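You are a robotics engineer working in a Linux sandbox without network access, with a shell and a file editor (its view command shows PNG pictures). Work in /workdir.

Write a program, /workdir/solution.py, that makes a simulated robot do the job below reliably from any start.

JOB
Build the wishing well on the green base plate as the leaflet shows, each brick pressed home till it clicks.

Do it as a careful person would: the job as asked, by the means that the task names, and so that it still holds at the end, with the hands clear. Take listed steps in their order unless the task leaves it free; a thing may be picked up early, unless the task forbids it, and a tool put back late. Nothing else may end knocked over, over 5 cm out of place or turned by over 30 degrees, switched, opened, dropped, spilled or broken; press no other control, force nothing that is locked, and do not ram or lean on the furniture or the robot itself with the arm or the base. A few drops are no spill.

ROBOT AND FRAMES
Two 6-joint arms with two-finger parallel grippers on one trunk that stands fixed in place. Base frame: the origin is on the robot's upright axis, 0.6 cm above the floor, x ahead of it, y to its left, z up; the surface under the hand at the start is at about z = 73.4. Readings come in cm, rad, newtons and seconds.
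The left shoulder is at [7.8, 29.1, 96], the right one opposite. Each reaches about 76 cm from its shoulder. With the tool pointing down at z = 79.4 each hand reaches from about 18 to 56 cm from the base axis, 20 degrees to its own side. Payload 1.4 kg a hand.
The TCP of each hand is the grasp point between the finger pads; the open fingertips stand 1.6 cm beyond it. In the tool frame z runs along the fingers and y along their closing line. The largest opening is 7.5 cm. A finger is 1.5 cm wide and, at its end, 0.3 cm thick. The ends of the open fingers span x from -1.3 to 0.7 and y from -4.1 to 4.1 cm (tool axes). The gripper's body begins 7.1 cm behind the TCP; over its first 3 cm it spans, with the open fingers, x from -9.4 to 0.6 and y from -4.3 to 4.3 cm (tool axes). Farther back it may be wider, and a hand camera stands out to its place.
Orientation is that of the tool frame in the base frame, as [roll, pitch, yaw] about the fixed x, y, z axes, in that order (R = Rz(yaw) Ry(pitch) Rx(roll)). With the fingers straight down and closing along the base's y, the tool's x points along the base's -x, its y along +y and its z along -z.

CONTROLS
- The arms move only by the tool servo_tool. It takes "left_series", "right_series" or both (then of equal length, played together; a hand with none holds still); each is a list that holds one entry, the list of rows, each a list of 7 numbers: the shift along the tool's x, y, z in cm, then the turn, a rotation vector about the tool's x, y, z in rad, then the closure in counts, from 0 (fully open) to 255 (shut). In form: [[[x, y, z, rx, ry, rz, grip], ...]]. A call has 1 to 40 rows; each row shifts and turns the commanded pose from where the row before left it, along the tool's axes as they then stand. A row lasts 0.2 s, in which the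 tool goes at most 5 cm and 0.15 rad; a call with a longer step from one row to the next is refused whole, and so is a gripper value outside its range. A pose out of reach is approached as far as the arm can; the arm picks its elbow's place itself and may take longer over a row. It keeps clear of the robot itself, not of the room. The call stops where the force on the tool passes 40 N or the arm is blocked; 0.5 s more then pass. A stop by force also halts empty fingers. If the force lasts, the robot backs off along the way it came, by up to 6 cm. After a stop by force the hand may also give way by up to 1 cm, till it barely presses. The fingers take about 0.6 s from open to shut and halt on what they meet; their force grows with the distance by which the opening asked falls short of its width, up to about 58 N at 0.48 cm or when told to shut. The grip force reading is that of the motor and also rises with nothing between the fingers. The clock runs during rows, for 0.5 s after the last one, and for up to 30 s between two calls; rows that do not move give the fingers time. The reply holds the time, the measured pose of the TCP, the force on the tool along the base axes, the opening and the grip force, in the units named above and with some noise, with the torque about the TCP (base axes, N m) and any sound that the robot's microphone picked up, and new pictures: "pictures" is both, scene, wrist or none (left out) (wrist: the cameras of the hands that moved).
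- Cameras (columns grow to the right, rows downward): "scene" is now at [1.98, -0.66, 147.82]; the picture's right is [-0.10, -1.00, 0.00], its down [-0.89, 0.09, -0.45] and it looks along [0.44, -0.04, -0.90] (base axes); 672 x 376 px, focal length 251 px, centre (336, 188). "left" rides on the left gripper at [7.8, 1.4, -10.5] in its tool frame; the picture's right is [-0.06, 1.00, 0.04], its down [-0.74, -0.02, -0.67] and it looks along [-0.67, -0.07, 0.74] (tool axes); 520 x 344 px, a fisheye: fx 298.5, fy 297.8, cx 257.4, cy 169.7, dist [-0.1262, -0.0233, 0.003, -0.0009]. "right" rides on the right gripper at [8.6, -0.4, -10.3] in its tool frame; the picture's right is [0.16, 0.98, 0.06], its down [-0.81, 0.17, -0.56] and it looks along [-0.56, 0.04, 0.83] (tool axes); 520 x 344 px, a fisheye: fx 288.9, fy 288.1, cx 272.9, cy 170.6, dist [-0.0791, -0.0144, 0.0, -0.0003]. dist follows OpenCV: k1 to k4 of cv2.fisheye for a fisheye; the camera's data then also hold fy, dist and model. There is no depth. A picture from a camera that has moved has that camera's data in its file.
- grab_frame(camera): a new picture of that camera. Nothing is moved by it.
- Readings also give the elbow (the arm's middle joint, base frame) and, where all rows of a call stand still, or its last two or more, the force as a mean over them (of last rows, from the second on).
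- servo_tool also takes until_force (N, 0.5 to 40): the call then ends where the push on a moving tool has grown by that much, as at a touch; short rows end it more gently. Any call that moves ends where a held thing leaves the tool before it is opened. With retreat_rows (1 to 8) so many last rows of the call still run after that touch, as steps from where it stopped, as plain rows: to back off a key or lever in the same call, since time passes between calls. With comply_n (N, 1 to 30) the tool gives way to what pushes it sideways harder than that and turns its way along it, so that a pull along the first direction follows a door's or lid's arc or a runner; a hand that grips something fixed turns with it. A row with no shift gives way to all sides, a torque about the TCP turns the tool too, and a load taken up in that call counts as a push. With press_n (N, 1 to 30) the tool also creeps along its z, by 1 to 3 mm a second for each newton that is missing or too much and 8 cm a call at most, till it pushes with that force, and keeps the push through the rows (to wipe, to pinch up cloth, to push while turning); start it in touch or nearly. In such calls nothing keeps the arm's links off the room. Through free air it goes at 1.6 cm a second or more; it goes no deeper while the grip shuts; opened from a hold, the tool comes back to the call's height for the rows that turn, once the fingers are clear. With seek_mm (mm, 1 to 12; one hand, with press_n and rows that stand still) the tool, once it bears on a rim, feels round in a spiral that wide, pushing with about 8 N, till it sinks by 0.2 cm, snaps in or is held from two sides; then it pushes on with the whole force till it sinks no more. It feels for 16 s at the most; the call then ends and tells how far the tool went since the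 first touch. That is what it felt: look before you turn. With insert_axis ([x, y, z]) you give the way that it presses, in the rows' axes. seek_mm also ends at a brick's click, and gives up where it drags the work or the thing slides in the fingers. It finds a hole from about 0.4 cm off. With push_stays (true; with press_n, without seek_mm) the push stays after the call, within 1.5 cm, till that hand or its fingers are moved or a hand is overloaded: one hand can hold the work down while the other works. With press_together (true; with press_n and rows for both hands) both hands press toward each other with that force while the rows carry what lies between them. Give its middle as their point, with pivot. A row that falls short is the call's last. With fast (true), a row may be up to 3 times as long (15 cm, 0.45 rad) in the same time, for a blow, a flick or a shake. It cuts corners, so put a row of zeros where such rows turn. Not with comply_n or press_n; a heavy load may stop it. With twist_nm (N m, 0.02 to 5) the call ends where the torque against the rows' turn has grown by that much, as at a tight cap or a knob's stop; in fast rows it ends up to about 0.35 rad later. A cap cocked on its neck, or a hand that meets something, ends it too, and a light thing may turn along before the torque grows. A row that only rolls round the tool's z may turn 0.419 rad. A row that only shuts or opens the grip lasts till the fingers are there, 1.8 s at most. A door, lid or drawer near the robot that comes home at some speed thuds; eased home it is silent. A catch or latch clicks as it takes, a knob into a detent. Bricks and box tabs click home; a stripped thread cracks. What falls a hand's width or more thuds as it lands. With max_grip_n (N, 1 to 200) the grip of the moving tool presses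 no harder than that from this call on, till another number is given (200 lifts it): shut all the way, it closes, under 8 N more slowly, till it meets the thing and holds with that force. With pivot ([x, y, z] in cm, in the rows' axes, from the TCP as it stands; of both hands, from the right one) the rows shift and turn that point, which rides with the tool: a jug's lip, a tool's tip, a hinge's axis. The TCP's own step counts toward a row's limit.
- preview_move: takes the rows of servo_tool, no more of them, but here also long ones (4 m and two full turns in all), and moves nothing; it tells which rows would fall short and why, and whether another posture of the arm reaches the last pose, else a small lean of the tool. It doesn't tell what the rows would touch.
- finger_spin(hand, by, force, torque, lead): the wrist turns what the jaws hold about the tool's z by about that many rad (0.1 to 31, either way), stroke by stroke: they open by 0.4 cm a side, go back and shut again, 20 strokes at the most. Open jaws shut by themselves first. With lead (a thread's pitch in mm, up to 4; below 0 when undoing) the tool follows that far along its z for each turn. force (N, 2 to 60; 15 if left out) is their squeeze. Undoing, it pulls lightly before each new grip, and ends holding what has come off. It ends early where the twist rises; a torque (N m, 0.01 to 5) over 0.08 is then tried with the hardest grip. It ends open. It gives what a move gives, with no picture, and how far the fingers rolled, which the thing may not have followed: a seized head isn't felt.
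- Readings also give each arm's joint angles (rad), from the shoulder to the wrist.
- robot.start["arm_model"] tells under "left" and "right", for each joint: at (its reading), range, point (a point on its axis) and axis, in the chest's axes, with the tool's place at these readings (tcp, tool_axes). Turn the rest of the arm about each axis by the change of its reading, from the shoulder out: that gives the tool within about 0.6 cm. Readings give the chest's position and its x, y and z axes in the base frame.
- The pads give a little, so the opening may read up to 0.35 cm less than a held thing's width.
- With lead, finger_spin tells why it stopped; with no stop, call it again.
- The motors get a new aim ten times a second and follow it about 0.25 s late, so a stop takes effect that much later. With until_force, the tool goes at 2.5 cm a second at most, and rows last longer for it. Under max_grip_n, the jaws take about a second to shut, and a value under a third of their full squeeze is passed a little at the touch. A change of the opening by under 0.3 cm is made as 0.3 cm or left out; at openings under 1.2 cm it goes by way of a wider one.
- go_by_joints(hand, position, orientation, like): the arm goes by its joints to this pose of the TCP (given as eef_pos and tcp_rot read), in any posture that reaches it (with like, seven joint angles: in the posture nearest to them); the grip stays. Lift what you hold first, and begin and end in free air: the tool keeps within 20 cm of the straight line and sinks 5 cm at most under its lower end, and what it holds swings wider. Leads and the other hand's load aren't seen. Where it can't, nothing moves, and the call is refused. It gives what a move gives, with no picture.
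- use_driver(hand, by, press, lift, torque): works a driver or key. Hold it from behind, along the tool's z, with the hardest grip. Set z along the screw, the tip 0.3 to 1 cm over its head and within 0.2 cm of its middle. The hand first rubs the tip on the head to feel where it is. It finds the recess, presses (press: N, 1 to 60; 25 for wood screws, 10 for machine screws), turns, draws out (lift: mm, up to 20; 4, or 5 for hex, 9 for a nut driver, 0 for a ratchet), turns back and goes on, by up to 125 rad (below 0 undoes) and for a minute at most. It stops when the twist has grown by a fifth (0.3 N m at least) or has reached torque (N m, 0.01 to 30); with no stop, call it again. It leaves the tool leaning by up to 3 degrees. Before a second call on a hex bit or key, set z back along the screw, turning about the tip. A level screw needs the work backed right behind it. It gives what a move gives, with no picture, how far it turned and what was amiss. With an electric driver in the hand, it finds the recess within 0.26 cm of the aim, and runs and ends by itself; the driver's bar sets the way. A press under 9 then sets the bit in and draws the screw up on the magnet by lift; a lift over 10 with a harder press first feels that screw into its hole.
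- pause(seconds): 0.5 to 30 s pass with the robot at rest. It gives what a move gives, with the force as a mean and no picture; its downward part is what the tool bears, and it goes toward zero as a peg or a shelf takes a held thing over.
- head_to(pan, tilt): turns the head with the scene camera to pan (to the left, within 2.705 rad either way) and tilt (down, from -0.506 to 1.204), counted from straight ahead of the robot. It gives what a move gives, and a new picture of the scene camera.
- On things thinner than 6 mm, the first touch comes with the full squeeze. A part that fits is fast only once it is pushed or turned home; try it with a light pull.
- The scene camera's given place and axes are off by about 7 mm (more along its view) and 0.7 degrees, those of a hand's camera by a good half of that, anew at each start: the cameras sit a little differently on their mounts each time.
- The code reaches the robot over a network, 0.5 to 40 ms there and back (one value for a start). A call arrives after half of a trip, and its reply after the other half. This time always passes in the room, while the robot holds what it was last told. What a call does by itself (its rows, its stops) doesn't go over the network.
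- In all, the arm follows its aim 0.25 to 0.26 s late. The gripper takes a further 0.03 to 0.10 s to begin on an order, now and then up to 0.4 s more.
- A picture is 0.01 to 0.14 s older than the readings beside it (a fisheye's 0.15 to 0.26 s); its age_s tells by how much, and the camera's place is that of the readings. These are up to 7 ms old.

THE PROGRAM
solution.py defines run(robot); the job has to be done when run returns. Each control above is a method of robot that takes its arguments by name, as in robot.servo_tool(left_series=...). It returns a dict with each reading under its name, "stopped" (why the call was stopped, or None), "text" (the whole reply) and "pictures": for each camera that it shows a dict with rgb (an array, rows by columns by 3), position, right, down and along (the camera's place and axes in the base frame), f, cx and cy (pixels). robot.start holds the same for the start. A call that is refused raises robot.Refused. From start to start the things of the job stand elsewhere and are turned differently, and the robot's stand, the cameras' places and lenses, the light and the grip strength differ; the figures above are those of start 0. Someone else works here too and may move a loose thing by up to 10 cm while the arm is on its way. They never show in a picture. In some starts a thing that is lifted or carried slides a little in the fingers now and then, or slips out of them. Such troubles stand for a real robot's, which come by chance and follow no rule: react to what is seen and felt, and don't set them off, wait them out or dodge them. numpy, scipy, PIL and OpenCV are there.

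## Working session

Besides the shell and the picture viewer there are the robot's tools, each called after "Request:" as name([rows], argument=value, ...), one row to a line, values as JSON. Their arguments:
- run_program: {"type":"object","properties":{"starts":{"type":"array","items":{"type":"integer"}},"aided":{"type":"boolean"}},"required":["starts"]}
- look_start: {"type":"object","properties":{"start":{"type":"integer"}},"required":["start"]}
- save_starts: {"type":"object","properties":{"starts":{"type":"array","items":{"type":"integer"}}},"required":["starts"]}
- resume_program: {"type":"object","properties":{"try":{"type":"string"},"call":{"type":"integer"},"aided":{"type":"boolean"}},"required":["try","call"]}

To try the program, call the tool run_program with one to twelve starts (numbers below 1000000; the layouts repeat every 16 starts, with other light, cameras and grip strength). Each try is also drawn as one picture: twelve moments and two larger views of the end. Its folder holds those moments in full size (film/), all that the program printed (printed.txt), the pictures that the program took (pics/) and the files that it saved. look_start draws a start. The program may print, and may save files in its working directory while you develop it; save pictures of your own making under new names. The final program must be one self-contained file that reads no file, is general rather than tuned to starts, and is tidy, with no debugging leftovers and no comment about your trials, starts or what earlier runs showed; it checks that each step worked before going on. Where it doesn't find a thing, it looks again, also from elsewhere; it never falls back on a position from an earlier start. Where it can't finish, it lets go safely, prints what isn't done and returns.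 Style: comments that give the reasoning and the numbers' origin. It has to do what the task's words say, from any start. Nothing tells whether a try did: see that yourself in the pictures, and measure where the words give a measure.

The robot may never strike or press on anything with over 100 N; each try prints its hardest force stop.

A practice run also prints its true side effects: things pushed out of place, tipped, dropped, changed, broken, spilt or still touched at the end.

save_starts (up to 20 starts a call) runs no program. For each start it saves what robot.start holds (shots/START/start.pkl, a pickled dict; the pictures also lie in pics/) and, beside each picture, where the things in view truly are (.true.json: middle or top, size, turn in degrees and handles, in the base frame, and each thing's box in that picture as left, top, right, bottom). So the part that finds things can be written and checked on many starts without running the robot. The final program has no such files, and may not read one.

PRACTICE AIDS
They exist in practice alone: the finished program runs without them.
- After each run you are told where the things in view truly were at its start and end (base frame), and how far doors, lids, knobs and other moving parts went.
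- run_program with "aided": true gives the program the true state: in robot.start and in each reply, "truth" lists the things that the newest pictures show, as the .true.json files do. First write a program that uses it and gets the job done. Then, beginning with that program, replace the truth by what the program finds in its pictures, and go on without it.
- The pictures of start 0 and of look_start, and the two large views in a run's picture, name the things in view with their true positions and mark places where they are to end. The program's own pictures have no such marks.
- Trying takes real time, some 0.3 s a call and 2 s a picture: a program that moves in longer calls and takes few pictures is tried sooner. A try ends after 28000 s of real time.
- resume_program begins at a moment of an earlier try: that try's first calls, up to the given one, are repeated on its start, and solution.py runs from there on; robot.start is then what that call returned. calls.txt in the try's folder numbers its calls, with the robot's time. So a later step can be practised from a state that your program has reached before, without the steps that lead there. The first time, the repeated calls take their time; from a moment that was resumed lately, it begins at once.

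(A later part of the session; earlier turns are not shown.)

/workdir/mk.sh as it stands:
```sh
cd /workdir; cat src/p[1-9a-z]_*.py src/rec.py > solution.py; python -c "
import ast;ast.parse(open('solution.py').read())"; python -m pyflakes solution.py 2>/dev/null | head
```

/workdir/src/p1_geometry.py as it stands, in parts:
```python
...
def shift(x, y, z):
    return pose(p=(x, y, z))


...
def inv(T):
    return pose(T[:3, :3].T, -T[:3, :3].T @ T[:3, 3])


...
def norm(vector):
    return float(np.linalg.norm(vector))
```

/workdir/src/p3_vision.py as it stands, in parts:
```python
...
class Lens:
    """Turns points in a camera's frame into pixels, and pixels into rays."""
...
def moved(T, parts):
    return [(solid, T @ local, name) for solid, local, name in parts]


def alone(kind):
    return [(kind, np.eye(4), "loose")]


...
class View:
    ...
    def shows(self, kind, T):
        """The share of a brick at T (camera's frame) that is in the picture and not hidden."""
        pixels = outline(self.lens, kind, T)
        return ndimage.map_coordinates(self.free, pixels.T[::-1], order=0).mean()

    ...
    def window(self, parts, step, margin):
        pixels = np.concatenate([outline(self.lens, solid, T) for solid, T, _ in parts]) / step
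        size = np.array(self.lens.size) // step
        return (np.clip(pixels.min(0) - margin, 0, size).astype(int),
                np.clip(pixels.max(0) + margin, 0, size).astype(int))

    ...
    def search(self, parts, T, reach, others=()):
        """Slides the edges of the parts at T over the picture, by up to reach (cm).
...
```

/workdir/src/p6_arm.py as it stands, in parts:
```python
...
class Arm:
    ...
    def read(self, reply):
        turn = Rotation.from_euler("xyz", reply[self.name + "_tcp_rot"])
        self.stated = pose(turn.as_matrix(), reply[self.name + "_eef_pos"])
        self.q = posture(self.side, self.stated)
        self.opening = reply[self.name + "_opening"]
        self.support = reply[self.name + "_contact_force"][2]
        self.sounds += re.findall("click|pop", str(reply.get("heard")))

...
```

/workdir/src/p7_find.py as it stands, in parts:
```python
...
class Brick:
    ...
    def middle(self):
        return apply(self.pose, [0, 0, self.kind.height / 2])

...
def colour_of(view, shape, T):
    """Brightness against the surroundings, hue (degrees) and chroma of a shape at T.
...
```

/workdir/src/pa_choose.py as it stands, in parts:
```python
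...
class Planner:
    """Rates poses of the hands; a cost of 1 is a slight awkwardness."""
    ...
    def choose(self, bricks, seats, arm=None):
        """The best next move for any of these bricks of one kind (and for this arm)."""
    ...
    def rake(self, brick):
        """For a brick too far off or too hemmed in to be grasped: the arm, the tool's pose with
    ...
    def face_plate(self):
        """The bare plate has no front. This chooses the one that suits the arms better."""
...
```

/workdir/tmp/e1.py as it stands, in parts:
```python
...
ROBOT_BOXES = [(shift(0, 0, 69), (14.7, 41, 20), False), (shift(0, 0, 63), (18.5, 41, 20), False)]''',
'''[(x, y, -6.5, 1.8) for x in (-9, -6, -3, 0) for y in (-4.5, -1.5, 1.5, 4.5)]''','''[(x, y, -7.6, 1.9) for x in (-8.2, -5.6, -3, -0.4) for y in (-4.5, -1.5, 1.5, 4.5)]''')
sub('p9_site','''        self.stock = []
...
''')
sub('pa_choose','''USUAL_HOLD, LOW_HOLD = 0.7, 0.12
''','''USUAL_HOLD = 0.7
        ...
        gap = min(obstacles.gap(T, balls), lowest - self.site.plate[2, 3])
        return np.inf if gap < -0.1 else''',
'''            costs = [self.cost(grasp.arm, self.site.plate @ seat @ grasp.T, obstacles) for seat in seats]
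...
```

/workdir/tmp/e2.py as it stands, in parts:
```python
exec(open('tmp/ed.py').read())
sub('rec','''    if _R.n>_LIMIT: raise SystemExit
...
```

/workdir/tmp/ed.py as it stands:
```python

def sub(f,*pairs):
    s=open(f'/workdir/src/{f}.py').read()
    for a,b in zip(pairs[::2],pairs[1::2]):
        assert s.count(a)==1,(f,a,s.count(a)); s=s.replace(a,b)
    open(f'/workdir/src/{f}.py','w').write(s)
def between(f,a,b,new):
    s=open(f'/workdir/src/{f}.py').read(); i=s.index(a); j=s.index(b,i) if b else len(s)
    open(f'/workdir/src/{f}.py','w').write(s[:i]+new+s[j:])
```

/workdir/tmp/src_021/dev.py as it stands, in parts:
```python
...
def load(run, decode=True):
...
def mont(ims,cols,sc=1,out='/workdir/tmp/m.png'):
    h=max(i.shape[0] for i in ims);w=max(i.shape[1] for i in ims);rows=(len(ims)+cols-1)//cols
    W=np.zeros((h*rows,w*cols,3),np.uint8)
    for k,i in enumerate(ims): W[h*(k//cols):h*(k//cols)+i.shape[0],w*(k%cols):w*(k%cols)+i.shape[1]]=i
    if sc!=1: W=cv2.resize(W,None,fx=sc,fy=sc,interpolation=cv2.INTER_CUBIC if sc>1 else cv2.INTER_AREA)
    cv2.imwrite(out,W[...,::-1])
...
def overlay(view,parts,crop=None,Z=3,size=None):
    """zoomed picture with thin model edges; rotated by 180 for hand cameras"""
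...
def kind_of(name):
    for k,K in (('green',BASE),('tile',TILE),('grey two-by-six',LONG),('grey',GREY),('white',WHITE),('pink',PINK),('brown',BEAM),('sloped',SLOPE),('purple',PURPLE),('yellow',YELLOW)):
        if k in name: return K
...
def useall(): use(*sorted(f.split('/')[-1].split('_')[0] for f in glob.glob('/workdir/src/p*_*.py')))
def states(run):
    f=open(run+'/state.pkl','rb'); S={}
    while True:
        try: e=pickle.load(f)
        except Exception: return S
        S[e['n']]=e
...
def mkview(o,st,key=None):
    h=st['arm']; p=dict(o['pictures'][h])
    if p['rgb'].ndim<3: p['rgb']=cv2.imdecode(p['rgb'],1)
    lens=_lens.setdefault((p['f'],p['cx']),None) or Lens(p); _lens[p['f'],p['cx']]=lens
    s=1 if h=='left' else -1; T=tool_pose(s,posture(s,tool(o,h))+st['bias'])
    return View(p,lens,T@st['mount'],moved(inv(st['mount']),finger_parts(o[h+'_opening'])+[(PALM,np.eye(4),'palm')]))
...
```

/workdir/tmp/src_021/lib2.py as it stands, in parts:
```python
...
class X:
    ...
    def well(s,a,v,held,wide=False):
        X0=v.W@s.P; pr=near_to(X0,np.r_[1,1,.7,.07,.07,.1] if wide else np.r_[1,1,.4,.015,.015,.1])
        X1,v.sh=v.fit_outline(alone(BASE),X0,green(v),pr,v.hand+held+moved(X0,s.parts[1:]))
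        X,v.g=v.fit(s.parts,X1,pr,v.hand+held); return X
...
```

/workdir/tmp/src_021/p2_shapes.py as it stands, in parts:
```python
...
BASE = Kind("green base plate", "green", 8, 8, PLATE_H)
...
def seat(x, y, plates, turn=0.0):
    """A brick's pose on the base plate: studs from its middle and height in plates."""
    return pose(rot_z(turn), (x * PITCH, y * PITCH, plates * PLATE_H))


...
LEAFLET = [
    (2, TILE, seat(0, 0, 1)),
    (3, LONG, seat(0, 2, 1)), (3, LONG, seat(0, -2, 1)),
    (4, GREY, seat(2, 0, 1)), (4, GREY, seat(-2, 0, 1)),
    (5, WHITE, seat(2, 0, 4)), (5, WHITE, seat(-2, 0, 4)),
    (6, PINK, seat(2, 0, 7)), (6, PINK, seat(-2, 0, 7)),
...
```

Request:
run_program(starts=[2,3,4,7,9,10,13,15], aided=true)

```text
start 2: the program ran to its end; ended at 140 s after 37 calls; force stops 0; side effects: none; picture: runs/023_start2/film.png
truly, at the start (base frame, cm): green base plate middle [45.6, -13.9, 74.4], turned 96.0 degrees; blue two-by-two building tile middle [58.5, -26.1, 74.2], turned -7.0 degrees; grey two-by-six brick middle [43.1, -48.4, 75.0], turned 13.0 degrees; grey two-by-six brick middle [32.5, 26.8, 74.5], turned 25.0 degrees; grey two-by-two brick middle [53.2, -34.7, 75.0], turned -34.0 degrees; grey two-by-two brick middle [30.7, -40.8, 74.5], turned 155.0 degrees; white round brick middle [45.6, 15.7, 75.0], turned 158.0 degrees; white round brick middle [30.3, 7.0, 74.5], turned 143.0 degrees; pink round brick middle [55.4, -2.4, 75.0], turned -137.0 degrees; pink round brick middle [56.2, 8.1, 75.0], turned 129.0 degrees; brown two-by-six building plate middle [37.2, -31.1, 74.4], turned 77.0 degrees; purple two-by-two brick middle [42.9, 7.3, 75.0], turned -55.0 degrees; purple two-by-two sloped brick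 middle [44.9, -29.8, 75.0], turned -86.0 degrees; purple two-by-two sloped brick middle [46.2, 0.2, 75.0], turned -46.0 degrees; purple two-by-two sloped brick middle [51.7, 20.6, 75.0], turned -31.0 degrees; purple two-by-two sloped brick middle [29.7, 19.6, 74.5], turned -153.0 degrees
truly, at the end (base frame, cm): green base plate middle [45.6, -13.9, 74.4], turned 96.0 degrees; blue two-by-two building tile middle [58.5, -26.1, 74.2], turned -7.0 degrees; grey two-by-six brick middle [43.1, -48.4, 75.0], turned 13.0 degrees; grey two-by-six brick middle [32.5, 26.8, 74.5], turned 25.0 degrees; grey two-by-two brick middle [53.2, -34.7, 75.0], turned -34.0 degrees; grey two-by-two brick middle [30.7, -40.8, 74.5], turned 155.0 degrees; white round brick middle [45.6, 15.7, 75.0], turned 158.0 degrees; white round brick middle [30.3, 7.0, 74.5], turned 143.0 degrees; pink round brick middle [55.4, -2.4, 75.0], turned -137.0 degrees; pink round brick middle [56.2, 8.1, 75.0], turned 129.0 degrees; brown two-by-six building plate middle [37.2, -31.1, 74.4], turned 77.0 degrees; purple two-by-two brick middle [42.9, 7.3, 75.0], turned -55.0 degrees; purple two-by-two sloped brick middle [44.9, -29.8, 75.0], turned -86.0 degrees; purple two-by-two sloped brick middle [46.2, 0.2, 75.0], turned -46.0 degrees; purple two-by-two sloped brick middle [51.7, 20.6, 75.0], turned -31.0 degrees; purple two-by-two sloped brick middle [29.7, 19.6, 74.5], turned -153.0 degrees
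Stopped, since no hand gets at the seat. Not built in: blue tile (step 2), grey 2x6 brick (step 3), grey 2x6 brick (step 3), grey 2x2 brick (step 4), grey 2x2 brick (step 4), white round brick (step 5), white round brick (step 5), pink round brick (step 6), pink round brick (step 6), brown 2x6 plate (step 7), purple 2x2 brick (step 8), purple slope (step 8), purple slope (step 8), purple slope (step 9), purple slope (step 9), yellow round brick (step 10)

start 3: the program ran to its end; ended at 138 s after 37 calls; force stops 0; side effects: none; picture: runs/023_start3/film.png
truly, at the start (base frame, cm): green base plate middle [33.0, -20.2, 75.4], turned -1.0 degrees; blue two-by-two building tile middle [41.4, -30.9, 75.2], turned 47.0 degrees; grey two-by-six brick middle [28.2, -46.9, 76.0], turned 70.0 degrees; grey two-by-six brick middle [43.1, 11.4, 76.0], turned -106.0 degrees; grey two-by-two brick middle [36.8, 9.8, 76.0], turned 115.0 degrees; grey two-by-two brick middle [44.3, -16.1, 76.0], turned -99.0 degrees; white round brick middle [52.1, 19.9, 75.5], turned -37.0 degrees; white round brick middle [41.0, -39.3, 76.0], turned 156.0 degrees; pink round brick middle [47.2, -33.5, 76.0], turned -35.0 degrees; pink round brick middle [51.5, 5.9, 76.0], turned 46.0 degrees; brown two-by-six building plate middle [28.1, -33.6, 75.4], turned -91.0 degrees; purple two-by-two brick middle [37.9, 0.4, 76.0], turned -9.0 degrees; purple two-by-two sloped brick middle [34.3, -46.7, 76.0], turned 2.0 degrees; purple two-by-two sloped brick middle [31.5, -5.6, 76.0], turned -133.0 degrees; purple two-by-two sloped brick middle [24.3, 16.7, 75.5], turned -158.0 degrees; purple two-by-two sloped brick middle [41.6, 22.0, 75.5], turned -92.0 degrees
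truly, at the end (base frame, cm): green base plate middle [33.0, -20.2, 75.4], turned -1.0 degrees; blue two-by-two building tile middle [41.4, -30.9, 75.2], turned 47.0 degrees; grey two-by-six brick middle [28.2, -46.9, 76.0], turned 70.0 degrees; grey two-by-six brick middle [43.1, 11.4, 76.0], turned -106.0 degrees; grey two-by-two brick middle [36.8, 9.8, 76.0], turned 115.0 degrees; grey two-by-two brick middle [44.3, -16.1, 76.0], turned -99.0 degrees; white round brick middle [52.1, 19.9, 75.5], turned -37.0 degrees; white round brick middle [41.0, -39.3, 76.0], turned 156.0 degrees; pink round brick middle [47.2, -33.5, 76.0], turned -35.0 degrees; pink round brick middle [51.5, 5.9, 76.0], turned 46.0 degrees; brown two-by-six building plate middle [28.1, -33.6, 75.4], turned -91.0 degrees; purple two-by-two brick middle [37.9, 0.4, 76.0], turned -9.0 degrees; purple two-by-two sloped brick middle [34.3, -46.7, 76.0], turned 2.0 degrees; purple two-by-two sloped brick middle [31.5, -5.6, 76.0], turned -133.0 degrees; purple two-by-two sloped brick middle [24.3, 16.7, 75.5], turned -158.0 degrees; purple two-by-two sloped brick middle [41.6, 22.0, 75.5], turned -92.0 degrees
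Stopped, since no hand gets at the seat. Not built in: blue tile (step 2), grey 2x6 brick (step 3), grey 2x6 brick (step 3), grey 2x2 brick (step 4), grey 2x2 brick (step 4), white round brick (step 5), white round brick (step 5), pink round brick (step 6), pink round brick (step 6), brown 2x6 plate (step 7), purple 2x2 brick (step 8), purple slope (step 8), purple slope (step 8), purple slope (step 9), purple slope (step 9), yellow round brick (step 10)

start 4: the program ran to its end; ended at 140 s after 41 calls; force stops 0; side effects: none; picture: runs/023_start4/film.png
truly, at the start (base frame, cm): green base plate middle [53.6, -14.9, 74.5], turned 99.0 degrees; blue two-by-two building tile middle [65.4, -23.2, 74.3], turned 12.0 degrees; grey two-by-six brick middle [66.0, -41.8, 75.1], turned -166.0 degrees; grey two-by-six brick middle [53.9, 32.2, 74.6], turned -107.0 degrees; grey two-by-two brick middle [47.3, -4.0, 75.1], turned -80.0 degrees; grey two-by-two brick middle [51.8, -44.6, 75.1], turned 112.0 degrees; white round brick middle [45.2, 18.3, 75.1], turned -57.0 degrees; white round brick middle [41.1, 32.0, 74.6], turned 35.0 degrees; pink round brick middle [60.6, -31.3, 75.1], turned -83.0 degrees; pink round brick middle [48.4, 13.4, 75.1], turned 70.0 degrees; brown two-by-six building plate middle [49.3, -32.2, 74.5], turned -73.0 degrees; purple two-by-two brick middle [64.6, -15.6, 75.1], turned -155.0 degrees; purple two-by-two sloped brick middle [57.4, -28.0, 75.1], turned 37.0 degrees; purple two-by-two sloped brick middle [59.8, 1.8, 75.1], turned -166.0 degrees; purple two-by-two sloped brick middle [46.3, 7.6, 75.1], turned -104.0 degrees; purple two-by-two sloped brick middle [63.2, 21.0, 75.1], turned 126.0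 degrees
truly, at the end (base frame, cm): green base plate middle [53.6, -14.9, 74.5], turned 99.0 degrees; blue two-by-two building tile middle [65.4, -23.2, 74.3], turned 12.0 degrees; grey two-by-six brick middle [66.0, -41.8, 75.1], turned -166.0 degrees; grey two-by-six brick middle [53.9, 32.2, 74.6], turned -107.0 degrees; grey two-by-two brick middle [47.3, -4.0, 75.1], turned -80.0 degrees; grey two-by-two brick middle [51.8, -44.6, 75.1], turned 112.0 degrees; white round brick middle [45.2, 18.3, 75.1], turned -57.0 degrees; white round brick middle [41.1, 32.0, 74.6], turned 35.0 degrees; pink round brick middle [60.6, -31.3, 75.1], turned -83.0 degrees; pink round brick middle [48.4, 13.4, 75.1], turned 70.0 degrees; brown two-by-six building plate middle [49.3, -32.2, 74.5], turned -73.0 degrees; purple two-by-two brick middle [64.6, -15.6, 75.1], turned -155.0 degrees; purple two-by-two sloped brick middle [57.4, -28.0, 75.1], turned 37.0 degrees; purple two-by-two sloped brick middle [59.8, 1.8, 75.1], turned -166.0 degrees; purple two-by-two sloped brick middle [46.3, 7.6, 75.1], turned -104.0 degrees; purple two-by-two sloped brick middle [63.2, 21.0, 75.1], turned 126.0 degrees
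Stopped, since no hand gets at the seat. Not built in: blue tile (step 2), grey 2x6 brick (step 3), grey 2x6 brick (step 3), grey 2x2 brick (step 4), grey 2x2 brick (step 4), white round brick (step 5), white round brick (step 5), pink round brick (step 6), pink round brick (step 6), brown 2x6 plate (step 7), purple 2x2 brick (step 8), purple slope (step 8), purple slope (step 8), purple slope (step 9), purple slope (step 9), yellow round brick (step 10)

start 7: the program ran to its end; ended at 142 s after 41 calls; force stops 0; side effects: none; picture: runs/023_start7/film.png
truly, at the start (base frame, cm): green base plate middle [47.0, -15.1, 75.3], turned 22.0 degrees; blue two-by-two building tile middle [52.9, -29.3, 75.0], turned 84.0 degrees; grey two-by-six brick middle [37.2, -46.6, 75.9], turned 90.0 degrees; grey two-by-six brick middle [56.3, 25.7, 75.4], turned -1.0 degrees; grey two-by-two brick middle [44.4, 18.9, 75.9], turned 104.0 degrees; grey two-by-two brick middle [31.3, -42.1, 75.4], turned 13.0 degrees; white round brick middle [53.5, -42.1, 75.9], turned 14.0 degrees; white round brick middle [42.6, 9.0, 75.9], turned -51.0 degrees; pink round brick middle [61.4, 15.5, 75.9], turned 167.0 degrees; pink round brick middle [42.3, 0.4, 75.9], turned 111.0 degrees; brown two-by-six building plate middle [38.5, -32.0, 75.3], turned -84.0 degrees; purple two-by-two brick middle [43.1, 28.5, 75.4], turned -39.0 degrees; purple two-by-two sloped brick middle [50.8, -0.1, 75.9], turned -18.0 degrees; purple two-by-two sloped brick middle [63.3, 3.2, 75.9], turned -69.0 degrees; purple two-by-two sloped brick middle [44.3, -30.2, 75.9], turned 55.0 degrees; purple two-by-two sloped brick middle [36.9, 20.6, 75.4], turned -28.0 degrees
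truly, at the end (base frame, cm): green base plate middle [47.0, -15.1, 75.3], turned 22.0 degrees; blue two-by-two building tile middle [52.9, -29.3, 75.0], turned 84.0 degrees; grey two-by-six brick middle [37.2, -46.6, 75.9], turned 90.0 degrees; grey two-by-six brick middle [56.3, 25.7, 75.4], turned -1.0 degrees; grey two-by-two brick middle [44.4, 18.9, 75.9], turned 104.0 degrees; grey two-by-two brick middle [31.3, -42.1, 75.4], turned 13.0 degrees; white round brick middle [53.5, -42.1, 75.9], turned 14.0 degrees; white round brick middle [42.6, 9.0, 75.9], turned -51.0 degrees; pink round brick middle [61.4, 15.5, 75.9], turned 167.0 degrees; pink round brick middle [42.3, 0.4, 75.9], turned 111.0 degrees; brown two-by-six building plate middle [38.5, -32.0, 75.3], turned -84.0 degrees; purple two-by-two brick middle [43.1, 28.5, 75.4], turned -39.0 degrees; purple two-by-two sloped brick middle [50.8, -0.1, 75.9], turned -18.0 degrees; purple two-by-two sloped brick middle [63.3, 3.2, 75.9], turned -69.0 degrees; purple two-by-two sloped brick middle [44.3, -30.2, 75.9], turned 55.0 degrees; purple two-by-two sloped brick middle [36.9, 20.6, 75.4], turned -28.0 degrees
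Stopped, since no hand gets at the seat. Not built in: blue tile (step 2), grey 2x6 brick (step 3), grey 2x6 brick (step 3), grey 2x2 brick (step 4), grey 2x2 brick (step 4), white round brick (step 5), white round brick (step 5), pink round brick (step 6), pink round brick (step 6), brown 2x6 plate (step 7), purple 2x2 brick (step 8), purple slope (step 8), purple slope (step 8), purple slope (step 9), purple slope (step 9), yellow round brick (step 10)

start 9: the program ran to its end; ended at 135 s after 37 calls; force stops 0; side effects: none; picture: runs/023_start9/film.png
truly, at the start (base frame, cm): green base plate middle [41.8, -11.8, 75.5], turned -79.0 degrees; blue two-by-two building tile middle [53.6, -21.5, 75.3], turned -54.0 degrees; grey two-by-six brick middle [47.7, -38.7, 76.1], turned -72.0 degrees; grey two-by-six brick middle [55.9, 15.7, 76.1], turned 41.0 degrees; grey two-by-two brick middle [53.1, -0.3, 76.1], turned -16.0 degrees; grey two-by-two brick middle [52.7, -29.9, 76.1], turned -179.0 degrees; white round brick middle [32.1, 27.0, 75.6], turned 177.0 degrees; white round brick middle [57.6, 30.6, 75.6], turned 156.0 degrees; pink round brick middle [45.2, -22.9, 76.1], turned 17.0 degrees; pink round brick middle [53.8, -6.8, 76.1], turned 173.0 degrees; brown two-by-six building plate middle [34.7, -26.8, 75.5], turned -109.0 degrees; purple two-by-two brick middle [33.6, -40.9, 76.1], turned -73.0 degrees; purple two-by-two sloped brick middle [39.7, 20.8, 76.1], turned 129.0 degrees; purple two-by-two sloped brick middle [30.9, 5.5, 75.6], turned -129.0 degrees; purple two-by-two sloped brick middle [46.4, 23.9, 76.1], turned 168.0 degrees; purple two-by-two sloped brick middle [30.5, 15.4, 75.6], turned 102.0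 degrees
truly, at the end (base frame, cm): green base plate middle [41.8, -11.8, 75.5], turned -79.0 degrees; blue two-by-two building tile middle [53.6, -21.5, 75.3], turned -54.0 degrees; grey two-by-six brick middle [47.7, -38.7, 76.1], turned -72.0 degrees; grey two-by-six brick middle [55.9, 15.7, 76.1], turned 41.0 degrees; grey two-by-two brick middle [53.1, -0.3, 76.1], turned -16.0 degrees; grey two-by-two brick middle [52.7, -29.9, 76.1], turned -179.0 degrees; white round brick middle [32.1, 27.0, 75.6], turned 177.0 degrees; white round brick middle [57.6, 30.6, 75.6], turned 156.0 degrees; pink round brick middle [45.2, -22.9, 76.1], turned 17.0 degrees; pink round brick middle [53.8, -6.8, 76.1], turned 173.0 degrees; brown two-by-six building plate middle [34.7, -26.8, 75.5], turned -109.0 degrees; purple two-by-two brick middle [33.6, -40.9, 76.1], turned -73.0 degrees; purple two-by-two sloped brick middle [39.7, 20.8, 76.1], turned 129.0 degrees; purple two-by-two sloped brick middle [30.9, 5.5, 75.6], turned -129.0 degrees; purple two-by-two sloped brick middle [46.4, 23.9, 76.1], turned 168.0 degrees; purple two-by-two sloped brick middle [30.5, 15.4, 75.6], turned 102.0 degrees
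Stopped, since no hand gets at the seat. Not built in: blue tile (step 2), grey 2x6 brick (step 3), grey 2x6 brick (step 3), grey 2x2 brick (step 4), grey 2x2 brick (step 4), white round brick (step 5), white round brick (step 5), pink round brick (step 6), pink round brick (step 6), brown 2x6 plate (step 7), purple 2x2 brick (step 8), purple slope (step 8), purple slope (step 8), purple slope (step 9), purple slope (step 9), yellow round brick (step 10)

start 10: the program ran to its end; ended at 139 s after 36 calls; force stops 0; side effects: none; picture: runs/023_start10/film.png
truly, at the start (base frame, cm): green base plate middle [45.9, 2.4, 74.3], turned -116.0 degrees; blue two-by-two building tile middle [48.8, -13.5, 74.1], turned -102.0 degrees; grey two-by-six brick middle [53.1, -27.7, 74.9], turned 160.0 degrees; grey two-by-six brick middle [53.5, 34.0, 74.9], turned 16.0 degrees; grey two-by-two brick middle [53.0, 13.2, 74.9], turned -6.0 degrees; grey two-by-two brick middle [47.2, 27.0, 74.9], turned -179.0 degrees; white round brick middle [31.5, 40.7, 74.4], turned 130.0 degrees; white round brick middle [30.3, 33.9, 74.4], turned 90.0 degrees; pink round brick middle [57.8, 14.0, 74.9], turned 33.0 degrees; pink round brick middle [49.1, -20.9, 74.9], turned 165.0 degrees; brown two-by-six building plate middle [41.3, -10.8, 74.3], turned -11.0 degrees; purple two-by-two brick middle [30.2, 21.1, 74.4], turned -66.0 degrees; purple two-by-two sloped brick middle [54.3, -13.7, 74.9], turned 109.0 degrees; purple two-by-two sloped brick middle [38.3, 12.4, 74.9], turned -153.0 degrees; purple two-by-two sloped brick middle [37.3, -29.7, 74.9], turned -14.0 degrees; purple two-by-two sloped brick middle [38.1, 44.7, 74.4], turned 151.0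 degrees
truly, at the end (base frame, cm): green base plate middle [45.9, 2.4, 74.3], turned -116.0 degrees; blue two-by-two building tile middle [48.8, -13.5, 74.1], turned -102.0 degrees; grey two-by-six brick middle [53.1, -27.7, 74.9], turned 160.0 degrees; grey two-by-six brick middle [53.5, 34.0, 74.9], turned 16.0 degrees; grey two-by-two brick middle [53.0, 13.2, 74.9], turned -6.0 degrees; grey two-by-two brick middle [47.2, 27.0, 74.9], turned -179.0 degrees; white round brick middle [31.5, 40.7, 74.4], turned 130.0 degrees; white round brick middle [30.3, 33.9, 74.4], turned 90.0 degrees; pink round brick middle [57.8, 14.0, 74.9], turned 33.0 degrees; pink round brick middle [49.1, -20.9, 74.9], turned 165.0 degrees; brown two-by-six building plate middle [41.3, -10.8, 74.3], turned -11.0 degrees; purple two-by-two brick middle [30.2, 21.1, 74.4], turned -66.0 degrees; purple two-by-two sloped brick middle [54.3, -13.7, 74.9], turned 109.0 degrees; purple two-by-two sloped brick middle [38.3, 12.4, 74.9], turned -153.0 degrees; purple two-by-two sloped brick middle [37.3, -29.7, 74.9], turned -14.0 degrees; purple two-by-two sloped brick middle [38.1, 44.7, 74.4], turned 151.0 degrees
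Stopped, since no hand gets at the seat. Not built in: blue tile (step 2), grey 2x6 brick (step 3), grey 2x6 brick (step 3), grey 2x2 brick (step 4), grey 2x2 brick (step 4), white round brick (step 5), white round brick (step 5), pink round brick (step 6), pink round brick (step 6), brown 2x6 plate (step 7), purple 2x2 brick (step 8), purple slope (step 8), purple slope (step 8), purple slope (step 9), purple slope (step 9), yellow round brick (step 10)

start 13: the program ran to its end; ended at 146 s after 41 calls; force stops 0; side effects: none; picture: runs/023_start13/film.png
truly, at the start (base frame, cm): green base plate middle [39.8, -19.9, 74.3], turned 85.0 degrees; blue two-by-two building tile middle [52.2, -34.4, 74.1], turned -179.0 degrees; grey two-by-six brick middle [36.6, -52.6, 74.9], turned 2.0 degrees; grey two-by-six brick middle [54.6, 12.3, 74.9], turned 173.0 degrees; grey two-by-two brick middle [55.5, -12.9, 74.9], turned 2.0 degrees; grey two-by-two brick middle [52.2, -5.4, 74.9], turned -172.0 degrees; white round brick middle [52.7, -25.4, 74.9], turned -76.0 degrees; white round brick middle [33.5, 25.1, 74.4], turned -162.0 degrees; pink round brick middle [37.5, -47.0, 74.9], turned -36.0 degrees; pink round brick middle [45.9, 8.4, 74.9], turned -134.0 degrees; brown two-by-six building plate middle [36.9, -33.7, 74.3], turned -109.0 degrees; purple two-by-two brick middle [31.4, 6.5, 74.4], turned 106.0 degrees; purple two-by-two sloped brick middle [27.2, -41.3, 74.4], turned -160.0 degrees; purple two-by-two sloped brick middle [30.1, -3.8, 74.4], turned 30.0 degrees; purple two-by-two sloped brick middle [31.9, 14.4, 74.4], turned -14.0 degrees; purple two-by-two sloped brick middle [45.2, 21.8, 74.4], turned -149.0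 degrees
truly, at the end (base frame, cm): green base plate middle [39.8, -19.9, 74.3], turned 85.0 degrees; blue two-by-two building tile middle [52.2, -34.4, 74.1], turned -179.0 degrees; grey two-by-six brick middle [36.6, -52.6, 74.9], turned 2.0 degrees; grey two-by-six brick middle [54.6, 12.3, 74.9], turned 173.0 degrees; grey two-by-two brick middle [55.5, -12.9, 74.9], turned 2.0 degrees; grey two-by-two brick middle [52.2, -5.4, 74.9], turned -172.0 degrees; white round brick middle [52.7, -25.4, 74.9], turned -76.0 degrees; white round brick middle [33.5, 25.1, 74.4], turned -162.0 degrees; pink round brick middle [37.5, -47.0, 74.9], turned -36.0 degrees; pink round brick middle [49.6, 4.7, 74.9], turned -134.0 degrees; brown two-by-six building plate middle [36.9, -33.7, 74.3], turned -109.0 degrees; purple two-by-two brick middle [31.4, 6.5, 74.4], turned 106.0 degrees; purple two-by-two sloped brick middle [27.2, -41.3, 74.4], turned -160.0 degrees; purple two-by-two sloped brick middle [30.1, -3.8, 74.4], turned 30.0 degrees; purple two-by-two sloped brick middle [31.9, 14.4, 74.4], turned -14.0 degrees; purple two-by-two sloped brick middle [45.2, 21.8, 74.4], turned -149.0 degrees
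Stopped, since no hand gets at the seat. Not built in: blue tile (step 2), grey 2x6 brick (step 3), grey 2x6 brick (step 3), grey 2x2 brick (step 4), grey 2x2 brick (step 4), white round brick (step 5), white round brick (step 5), pink round brick (step 6), pink round brick (step 6), brown 2x6 plate (step 7), purple 2x2 brick (step 8), purple slope (step 8), purple slope (step 8), purple slope (step 9), purple slope (step 9), yellow round brick (step 10)

start 15: the program ran to its end; ended at 141 s after 36 calls; force stops 0; side effects: none; picture: runs/023_start15/film.png
truly, at the start (base frame, cm): green base plate middle [39.7, 3.2, 74.3], turned 104.0 degrees; blue two-by-two building tile middle [41.6, -9.4, 74.1], turned 107.0 degrees; grey two-by-six brick middle [39.7, -25.9, 75.0], turned -77.0 degrees; grey two-by-six brick middle [48.6, 29.0, 75.0], turned 136.0 degrees; grey two-by-two brick middle [31.3, 37.8, 75.0], turned -180.0 degrees; grey two-by-two brick middle [55.9, -19.1, 75.0], turned 40.0 degrees; white round brick middle [37.5, 49.6, 74.5], turned -94.0 degrees; white round brick middle [42.2, 35.6, 75.0], turned 103.0 degrees; pink round brick middle [35.8, 15.0, 75.0], turned 129.0 degrees; pink round brick middle [47.5, 21.7, 75.0], turned -132.0 degrees; brown two-by-six building plate middle [36.8, -11.8, 74.3], turned -90.0 degrees; purple two-by-two brick middle [53.2, 11.5, 75.0], turned -30.0 degrees; purple two-by-two sloped brick middle [49.5, -13.8, 75.0], turned -52.0 degrees; purple two-by-two sloped brick middle [53.0, -1.2, 75.0], turned 162.0 degrees; purple two-by-two sloped brick middle [24.6, 33.4, 74.5], turned -25.0 degrees; purple two-by-two sloped brick middle [26.7, 45.5, 74.5], turned 79.0 degrees
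truly, at the end (base frame, cm): green base plate middle [39.7, 3.2, 74.3], turned 104.0 degrees; blue two-by-two building tile middle [41.6, -9.4, 74.1], turned 107.0 degrees; grey two-by-six brick middle [39.7, -25.9, 75.0], turned -77.0 degrees; grey two-by-six brick middle [48.6, 29.0, 75.0], turned 136.0 degrees; grey two-by-two brick middle [31.3, 37.8, 75.0], turned -180.0 degrees; grey two-by-two brick middle [55.9, -19.1, 75.0], turned 40.0 degrees; white round brick middle [37.5, 49.6, 74.5], turned -94.0 degrees; white round brick middle [42.2, 35.6, 75.0], turned 103.0 degrees; pink round brick middle [35.8, 15.0, 75.0], turned 129.0 degrees; pink round brick middle [47.5, 21.7, 75.0], turned -132.0 degrees; brown two-by-six building plate middle [36.8, -11.8, 74.3], turned -90.0 degrees; purple two-by-two brick middle [53.2, 11.5, 75.0], turned -30.0 degrees; purple two-by-two sloped brick middle [49.5, -13.8, 75.0], turned -52.0 degrees; purple two-by-two sloped brick middle [53.0, -1.2, 75.0], turned 162.0 degrees; purple two-by-two sloped brick middle [24.6, 33.4, 74.5], turned -25.0 degrees; purple two-by-two sloped brick middle [26.7, 45.5, 74.5], turned 79.0 degrees
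Stopped, since no hand gets at the seat. Not built in: blue tile (step 2), grey 2x6 brick (step 3), grey 2x6 brick (step 3), grey 2x2 brick (step 4), grey 2x2 brick (step 4), white round brick (step 5), white round brick (step 5), pink round brick (step 6), pink round brick (step 6), brown 2x6 plate (step 7), purple 2x2 brick (step 8), purple slope (step 8), purple slope (step 8), purple slope (step 9), purple slope (step 9), yellow round brick (step 10)
```

```bash
cd /workdir && cat tmp/plan.py; cat mkres.py; grep -h "bearings\|stock" runs/023_*/exp.txt | cut -c1-150
```

```text
exec(open('src/dev.py').read()); useall()
import json
class R: pass
log=lambda *a:print(*a,end=' ')
for s in map(int,sys.argv[1:]):
    t0=time.time()
    r=R(); r.start=pickle.load(open(f'shots/{s}/start.pkl','rb')); T=json.load(open(f'shots/{s}/pics/000_scene.true.json'))['things']
    site=Site(r); site.plate=true_pose([t for t in T if 'green' in t['name']][0]); p=r.start['pictures']['scene']
    site.stock=[Brick(kind_of(t['name']),true_pose(t)) for t in T if kind_of(t['name']) not in(None,BASE)]
    runs=[x for x in glob.glob('runs/0[01]*/log.pkl') if int(x.split('start')[1].split('/')[0])%16==s and x[5:8] in('007','009','010','012','013')]
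    if runs:
        p=[o for n,c,k,o in load(runs[0][:-8]) if c=='head_to'][0]['pictures']['scene']; site.tray=Tray(View(p,Lens(p),camera_pose(p)),site.plate)
    else:
        P=np.concatenate([apply(b.pose,b.kind.corners) for b in site.stock if abs(b.pose[2,3]-site.plate[2,3])<.25]+[apply(site.plate,BASE.corners)])
        tr=site.tray=Tray.__new__(Tray); tr.frame=shift(*((P.max(0)+P.min(0))/2)[:2],site.plate[2,3]); tr.half=np.ptp(P,axis=0)[:2]/2+1.2
    pl=Planner(site); print(s,end=': '); pl.face_plate(); todo=list(LEAFLET)
    while todo:
        step,K,_=todo[0]; same=[e for e in todo if e[:2]==(step,K)]; bs=[b for b in site.stock if b.kind is K]; e=same[0]; txt=K.name.split()[0][:2]+':'
        for k in range(4 if bs else 0):
            try: m=pl.choose(bs,[e[2] for e in same])
            except IndexError: txt+='NOSEAT'; break
            if m.brick is None:
                try: a,Tt,way=pl.rake(bs[0])
                except Trouble: txt+='NONE'; site.stock.remove(bs[0]); break
                bs[0].pose=shift(*way)@bs[0].pose; txt+='RAKE%s%.0f%s>'%(a.name[0],np.degrees(np.arccos(-Tt[2,2])),way[:2].round()); continue
            txt+='%s%d%s'%(m.grasp.arm.name[0].upper(),m.grasp.tilt,'s%d'%m.grasp.skew if m.grasp.skew else '')
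            if m.seat is not None: txt+='(%.0f)'%m.cost; site.stock.remove(m.brick); e=min(same,key=lambda e:norm(e[2][:3,3]-m.seat[:3,3])); break
            m.brick.pose=m.spot; txt+='>'
        todo=[x for x in todo if x is not e]; site.well.append((K,e[2],len(site.well))); print(txt,end=' ')
    print('%.0fs'%(time.time()-t0))
import sys,pickle,base64,os,glob
os.system('sh /workdir/mk.sh')
run=glob.glob('/workdir/runs/'+sys.argv[1])[0]; n=int(sys.argv[2]); f=open(run+'/snaps.pkl','rb'); S={}
while True:
    try: k,b=pickle.load(f); S[k]=b
    except EOFError: break
k=max(x for x in S if x<=n); print('resume at',k)
open('/workdir/solution.py','a').write('\n_RESUME=(%d,%r); _LIMIT=%d\n'%(k,base64.b64encode(S[k]),k+int(sys.argv[3]) if len(sys.argv)>3 else 1500))
 20 bearings [46.24  1.52 73.73 -0.48] [-0.5  0.2  0.  -2.  -1.2  4.  -1.3  0.9 -0.3  0.8 -0.4  1.2] cost 18.522342106265878 worst 4.121121297945862
 34 stock ['blue tile', 'brown 2x6 plate', 'grey 2x2 brick', 'grey 2x2 brick', 'grey 2x6 brick', 'grey 2x6 brick', 'pink round brick', 'pink round bri
 22 bearings [ 40.24 -19.32  73.48  -0.08] [ 0.5  0.7  0.2  0.6  2.3 -0.8 -0.  -0.2  0.5 -2.   1.7 -0.4] cost 6.787210159795447 worst 1.55303107919032
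 35 stock ['blue tile', 'brown 2x6 plate', 'grey 2x2 brick', 'grey 2x2 brick', 'grey 2x6 brick', 'grey 2x6 brick', 'pink round brick', 'pink round bri
 21 bearings [39.09  4.05 73.61  0.27] [ 1.7  0.1  0.8  1.9 -0.1  0.7  1.1 -0.1  0.8 -1.4  0.8  2.2] cost 7.403260713953192 worst 1.3440673119793223
 34 stock ['blue tile', 'brown 2x6 plate', 'grey 2x2 brick', 'grey 2x2 brick', 'grey 2x6 brick', 'grey 2x6 brick', 'pink round brick', 'pink round bri
 22 bearings [ 45.43 -14.7   73.88   0.09] [-0.7 -0.3  0.8 -2.  -0.1  1.1 -1.3  0.2 -0.   1.2 -0.1 -0.6] cost 9.149702090100043 worst 1.83045129603272
 35 stock ['blue tile', 'brown 2x6 plate', 'grey 2x2 brick', 'grey 2x2 brick', 'grey 2x2 brick', 'grey 2x6 brick', 'grey 2x6 brick', 'pink round brick
 22 bearings [ 32.63 -20.08  74.48  -0.01] [ 1.   0.8  0.8  1.1 -0.4 -1.1 -0.  -0.4  1.3 -1.2 -0.2 -1.4] cost 7.860346466664923 worst 1.65465903291406
 35 stock ['blue tile', 'grey 2x2 brick', 'grey 2x2 brick', 'grey 2x6 brick', 'grey 2x6 brick', 'grey 2x6 brick', 'pink round brick', 'pink round bric
 22 bearings [ 53.4  -16.06  73.9    0.14] [-1.3  0.3 -0.1 -1.9 -0.3 -0.5 -1.   0.2 -0.1  1.5 -1.1  2.7] cost 9.469698091640607 worst 1.22953789750591
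 35 stock ['blue tile', 'brown 2x6 plate', 'grey 2x2 brick', 'grey 2x2 brick', 'grey 2x6 brick', 'grey 2x6 brick', 'pink round brick', 'pink round bri
 22 bearings [ 45.58 -15.55  74.88   0.37] [-0.4 -0.2  0.6  1.9 -0.6 -1.4 -1.1 -0.1  0.7  3.4  0.2 -0.7] cost 9.399684348519942 worst 1.58180069470492
 35 stock ['blue tile', 'brown 2x6 plate', 'grey 2x2 brick', 'grey 2x2 brick', 'grey 2x2 brick', 'grey 2x6 brick', 'grey 2x6 brick', 'pink round brick
 22 bearings [ 41.6  -11.72  74.92   0.18] [ 0.8  0.2  0.7  0.3 -1.1  0.6 -0.9 -0.1  0.4  0.4  0.3 -4.7] cost 17.904173353053068 worst 12.414338767423
 35 stock ['blue tile', 'brown 2x6 plate', 'grey 2x2 brick', 'grey 2x2 brick', 'grey 2x6 brick', 'grey 2x6 brick', 'pink round brick', 'pink round bri
```

```bash
cd /workdir && cat > tmp/e3.py <<'E'
exec(open('tmp/ed.py').read())
sub('pa_choose','if gap < -0.1 else','if gap < -0.15 else')
sub('p8_plan','-7.6, 1.9)','-7.6, 1.95)')
E
python tmp/e3.py; cat >> src/dev.py <<'E'

def snap(run,n=0):
    import io
    K={k.name:k for k in globals().values() if isinstance(k,Kind)}
    class U(pickle.Unpickler):
        def persistent_load(s,p):
            if p[0]=='lens':
                l=Lens.__new__(Lens); l.__dict__=pickle.loads(p[1]); return l
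            return K[p[1]] if p[0]=='kind' else None if p[0]=='robot' else globals()[p[1]]
    f=open('/workdir/runs/'+run+'/snaps.pkl','rb')
    while True:
        k,b=pickle.load(f)
        if k>=n: return U(io.BytesIO(b)).load()
E
cat > tmp/plan2.py <<'E'
exec(open('src/dev.py').read()); useall()
log=lambda *a:print(*a,end=' ')
for run in sys.argv[1:]:
    t0=time.time(); B=snap(run); site=B.site
    pl=Planner(site); print(run,end=': '); pl.face_plate(); todo=list(LEAFLET)
    while todo:
        step,K,_=todo[0]; same=[e for e in todo if e[:2]==(step,K)]; bs=[b for b in site.stock if b.kind is K]; e=same[0]; txt=K.name.split()[0][:2]+':'
        for k in range(4 if bs else 0):
            try: m=pl.choose(bs,[e[2] for e in same])
            except Trouble: txt+='NOSEAT'; break
            if m.brick is None:
                try: a,Tt,way=pl.rake(bs[0])
                except Trouble: txt+='NONE'; site.stock.remove(bs[0]); break
                bs[0].pose=shift(*way)@bs[0].pose; txt+='RAKE%s%.0f%s>'%(a.name[0],np.degrees(np.arccos(-Tt[2,2])),way[:2].round()); continue
            txt+='%s%d%s'%(m.grasp.arm.name[0].upper(),m.grasp.tilt,'s%d'%m.grasp.skew if m.grasp.skew else '')
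            if m.seat is not None: txt+='(%.0f)'%m.cost; site.stock.remove(m.brick); e=min(same,key=lambda e:norm(e[2][:3,3]-m.seat[:3,3])); break
            m.brick.pose=m.spot; txt+='>'
        todo=[x for x in todo if x is not e]; site.well.append((K,e[2],len(site.well))); print(txt,end=' ')
    print('%.0fs'%(time.time()-t0))
E
export OMP_NUM_THREADS=1 OPENBLAS_NUM_THREADS=1; python tmp/plan2.py $(ls runs | grep 023_) > tmp/o1 2>&1 & python tmp/plan2.py $(ls runs | grep 021_) > tmp/o2 2>&1; wait; cat tmp/o1 tmp/o2
```

```text
023_start10: facing [25. 35.] bl:R10(6) gr:L10(1) gr:R10(1) gr:L10(2) gr:L25(6) wh:L10(0) wh:L20(2) pi:R10(0) pi:L20(1) br:L20(2) pu:L15(0) pu:L10(0) pu:R25(2) pu:L15(0) pu:R25(3) ye:L15(0) 1s
023_start13: facing [47. 49.] bl:R5(6) gr:R10(1) gr:L10>R10(1) gr:R15(2) gr:R15(2) wh:R10(0) wh:R-5(1) pi:R10(0) pi:R25(1) br:R0(0) pu:R10(0) pu:R5(0) pu:R15(1) pu:R5(1) pu:L10>R10(0) ye:R10(0) 2s
023_start15: facing [12. 13.] bl:R5(6) gr:L10(1) gr:R10(2) gr:R15(2) gr:L5(2) wh:L10(0) wh:L10(0) pi:L10(0) pi:L10(0) br:R10(1) pu:L10(0) pu:L10(0) pu:R5(1) pu:R25>R10(0) pu:L-10s-12>L10(0) ye:L-5(2) 3s
023_start2: facing [47. 50.] bl:R15(6) gr:R10(1) gr:L10>R25(2) gr:R10(2) gr:R5(2) wh:R5(0) wh:L25(2) pi:R25(1) pi:L25(4) br:RAKEr0[2. 1.]>R0(0) pu:R15(0) pu:R10(0) pu:R10(0) pu:L10>R10(0) pu:L10>R10(0) ye:R10(0) 3s
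023_start3: facing [43. 44.] bl:R0(6) gr:R10(2) gr:R10(2) gr:R10(1) gr:R10(1) wh:R10(0) wh:L10>R10(0) pi:R10(0) pi:R25(1) br: pu:R10(0) pu:R10(0) pu:R10(0) pu:L10>R10(0) pu:R30s12>R10(1) ye:R25(9) 3s
023_start4: facing [58. 83.] bl:R30>R10(6) gr:L10>R10(1) gr:R30s-12>R15(1) gr:R10(2) gr:R25(7) wh:L10>R10(0) wh: pi:R20(0) pi:L10>R10(0) br:R10(6) pu:R30>R15(0) pu:R20(0) pu:R20(1) pu:RAKEl25[-7.  4.]>L20>R15(0) pu: ye:R15(0) 5s
023_start7: facing [47. 52.] bl:R0(5) gr:R10(5) gr:L10>R25(2) gr:R10(2) gr:R5(2) wh:R10(0) wh:R15(2) pi:R10(0) pi:L25>R15(0) br:RAKEr0[ 2. -1.]>R5(0) pu:L10>R10(0) pu:R10(0) pu:L10>R10(0) pu:R20(1) pu:RAKEl30[-7.  4.]>L20>R10(0) ye:R10(0) 5s
023_start9: facing [30. 37.] bl:R5(6) gr:R10(2) gr:L25(3) gr:R10(1) gr:L25(2) wh:L20(1) wh:L25(4) pi:R10(0) pi:R15(0) br:R0(3) pu:R10(0) pu:R10(0) pu:R15(1) pu:L25(4) pu: ye:R20(1) 1s
021_start0: facing [22. 35.] bl:R0(5) gr:R10(2) gr:R15(2) gr:R10(1) gr:R15(1) wh:R15(0) wh:R25(2) pi:R10(0) pi:L0>R10(0) br:R0(0) pu:L25(1) pu:R10(0) pu:L25(2) pu:L20(1) pu:L-10>R10(0) ye:R10(0) 2s
021_start1: facing [47. 49.] bl:R0(6) gr:R10(1) gr:R10(2) gr:R10(1) gr:R10(2) wh:R20(1) wh:R25(3) pi:R15(0) pi:R30>R10(0) br: pu:L10>R10(0) pu:R10(0) pu:R5(1) pu:L10>R10(0) pu:L10>R10(0) ye:R10(0) 3s
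021_start11: facing [12. 13.] bl:R5(6) gr:R10(1) gr:L10(1) gr:L10(1) gr:L25(2) wh:L10(0) wh:L0(1) pi:R10(0) pi:L10(0) br:R10(0) pu:L10(0) pu:R10(0) pu:R15(0) pu:L10(2) pu:L-5(5) ye:L10(0) 1s
021_start12: facing [15. 22.] bl:R5(6) gr:R10(2) gr:L10(2) gr:L10(2) gr:L25(3) wh:L10(1) wh:R20(1) pi:R10(0) pi:R15(0) br:R0(0) pu:L10(1) pu:L10(0) pu:R10(0) pu:L15(0) pu:R10(0) ye:L15(0) 1s
021_start14: facing [48. 50.] bl:R30>R5(6) gr:R25(4) gr:R30s24>R10(1) gr:R10(2) gr:RAKEl30[-9.  5.]>L20>R10(2) wh:R15(1) wh:L20>R10(0) pi:RAKEr35[-8.  0.]>R25(1) pi:RAKEl35[-7.  4.]>L25>R10(0) br:R5(1) pu:L10>R10(0) pu:R10(0) pu:R10>R15(0) pu:L10>R15(0) pu:R30>R10(0) ye:L30>R15(0) 9s
021_start5: facing [48. 57.] bl:R5(6) gr:R10(5) gr:RAKEl25[-9.  5.]>L20>R10(1) gr:R10(2) gr:R10(2) wh:R20(1) wh:L10>R15(1) pi:R10(0) pi:L25>R10(0) br:R10(2) pu:R15(0) pu:R10(0) pu:R20(0) pu:R25(3) pu:L10>R15(0) ye:L10>R15(0) 4s
021_start6: facing [23. 34.] bl:R20(7) gr:L15(1) gr:R15(2) gr:R10(1) gr:R25(2) wh:R10(0) wh:L15(1) pi:L15(0) pi:L25(1) br:R-5(2) pu:L20(1) pu:R15(1) pu:L25(2) pu:L20(1) pu:L10>L25(1) ye:L25(1) 2s
021_start8: facing [14. 14.] bl:R5(6) gr:L10(1) gr:R10(1) gr:L10(1) gr:L10(1) wh:L10(0) wh:L10(0) pi:L10(0) pi:R15(0) br:L5(1) pu:L10(5) pu:L5(1) pu:R10>L15(0) pu:R20(1) pu:L-10>L10(0) ye:L15(0) 3s
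```

```bash
cd /workdir && cat > tmp/stk.py <<'E'
exec(open('src/dev.py').read()); useall()
ims=[]
for run in sys.argv[1:]:
    B=snap(run); S=B.site; L=load('runs/'+run,False)[:37]; ST=states('runs/'+run)
    tr={}
    for n,c,k,o in L:
        for t in o.get('truth',[]):
            tr[t['name'],round(t['centre'][0]),round(t['centre'][1])]=t
    pl=[t for t in tr.values() if 'green' in t['name']][0]; d=(np.array(pl['centre'])-S.plate[:3,3])[:2]
    used=set()
    for b in S.stock:
        k,t=min(tr.items(),key=lambda e:norm(np.array(e[1]['centre'][:2])-d-b.middle[:2])); e=norm(np.array(t['centre'][:2])-d-b.middle[:2])
        if kind_of(t['name']) is not b.kind or e>3:
            print(run,'phantom',b.kind.name,b.middle.round(),'m%.2f'%b.match,'near',t['name'],round(e,1))
            V=[(mkview(o,ST[n]),n) for n,c,k,o in L if n in ST and n>22]
            v,n=max(V,key=lambda e:e[0].search(alone(b.kind),inv(e[0].camera)@b.pose,0)[0] if e[0].shows(b.kind,inv(e[0].camera)@b.pose)>.5 else 0)
            T=inv(v.camera)@b.pose; print('   pic',n,np.array(colour_of(v,b.kind,T)))
            ims.append(overlay(v,moved(T,alone(b.kind)),size=(130,100)))
            lo,hi=v.window(moved(T,alone(b.kind)),1,15); ims.append(overlay(v,[],crop=(*lo,*hi),size=(130,100)))
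        else: used.add(k)
    print(run,'missed',[k for k in tr if k not in used and kind_of(k[0]) not in (None,BASE)])
mont(ims,4)
E
python tmp/stk.py $(ls runs | grep "02[13]_")
```

```text
021_start0 phantom yellow round brick [ 44. -36.  74.] m0.78 near grey two-by-six brick 10.2
   pic 30 [-2.15 83.91  1.51]
021_start0 missed []
021_start1 phantom grey 2x6 brick [ 38. -31.  75.] m0.56 near brown two-by-six building plate 0.9
   pic 30 [-0.47 69.    0.09]
021_start1 phantom yellow round brick [33. 10. 75.] m0.79 near white round brick 7.6
   pic 33 [-1.36 83.33  1.56]
021_start1 missed [('brown two-by-six building plate', 40, -31)]
021_start11 phantom yellow round brick [47. 23. 74.] m0.79 near white round brick 8.6
   pic 32 [-1.21 74.26  1.05]
021_start11 phantom grey 2x2 brick [ 22. -25.  75.] m0.40 near purple two-by-two sloped brick 10.3
   pic 36 [-0.23 63.52  0.34]
021_start11 missed []
021_start12 phantom purple slope [ 40. -57.  75.] m0.41 near purple two-by-two sloped brick 21.7
   pic 25 [ -0.47 -75.31   0.3 ]
021_start12 phantom yellow round brick [45. 36. 74.] m0.79 near grey two-by-six brick 17.2
   pic 34 [-1.22 81.55  1.42]
021_start12 missed []
021_start14 phantom yellow round brick [66. 17. 74.] m0.66 near white round brick 9.0
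   pic 35 [-1.18 76.88  0.92]
021_start14 missed []
021_start5 phantom grey 2x2 brick [ 28. -20.  75.] m0.44 near brown two-by-six building plate 19.3
   pic 24 [-0.2  91.42  0.14]
021_start5 phantom yellow round brick [56. 28. 74.] m0.74 near pink round brick 9.4
   pic 35 [-1.1  74.67  1.62]
021_start5 missed []
021_start6 phantom yellow round brick [45. 36. 74.] m0.77 near purple two-by-two brick 9.7
   pic 29 [-1.5  76.93  1.32]
021_start6 missed []
021_start8 phantom yellow round brick [34. 25. 75.] m0.62 near grey two-by-two brick 5.8
   pic 29 [-1.24 83.88  1.92]
021_start8 missed []
023_start10 phantom yellow round brick [50. 45. 74.] m0.70 near purple two-by-two sloped brick 11.5
   pic 24 [-1.37 81.71  1.6 ]
023_start10 missed []
023_start13 phantom white round brick [ 20. -45.  74.] m0.45 near purple two-by-two sloped brick 8.9
   pic 30 [   0.33 -160.46    0.14]
023_start13 phantom yellow round brick [43.  3. 74.] m0.79 near pink round brick 7.0
   pic 35 [-0.77 75.09  0.95]
023_start13 missed []
023_start15 phantom yellow round brick [24. 23. 74.] m0.64 near purple two-by-two sloped brick 11.1
   pic 23 [-0.97 74.72  1.2 ]
023_start15 missed []
023_start2 phantom grey 2x2 brick [ 23. -17.  74.] m0.41 near brown two-by-six building plate 20.4
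   pic 24 [  -0.22 -136.07    0.1 ]
023_start2 phantom yellow round brick [37.  2. 74.] m0.79 near purple two-by-two brick 7.1
   pic 33 [-1.2  77.26  1.02]
023_start2 missed []
023_start3 phantom grey 2x6 brick [ 27. -33.  75.] m0.54 near brown two-by-six building plate 0.5
   pic 30 [ -0.98 -63.06   0.11]
023_start3 phantom yellow round brick [21.  2. 75.] m0.78 near purple two-by-two sloped brick 12.2
   pic 24 [-1.08 75.93  1.34]
023_start3 missed [('brown two-by-six building plate', 28, -34)]
023_start4 phantom yellow round brick [38. 12. 74.] m0.80 near white round brick 8.7
   pic 33 [-0.96 78.12  1.91]
023_start4 missed [('white round brick', 45, 18), ('purple two-by-two sloped brick', 63, 21)]
023_start7 phantom grey 2x2 brick [ 24. -16.  76.] m0.42 near brown two-by-six building plate 21.2
   pic 33 [   0.2  -169.61    0.13]
023_start7 phantom yellow round brick [33.  9. 75.] m0.77 near white round brick 7.7
   pic 33 [-0.6  78.63  1.32]
023_start7 missed []
023_start9 phantom yellow round brick [40. 12. 75.] m0.71 near purple two-by-two sloped brick 8.5
   pic 33 [-1.36 80.54  1.68]
023_start9 missed [('purple two-by-two sloped brick', 46, 24)]
```

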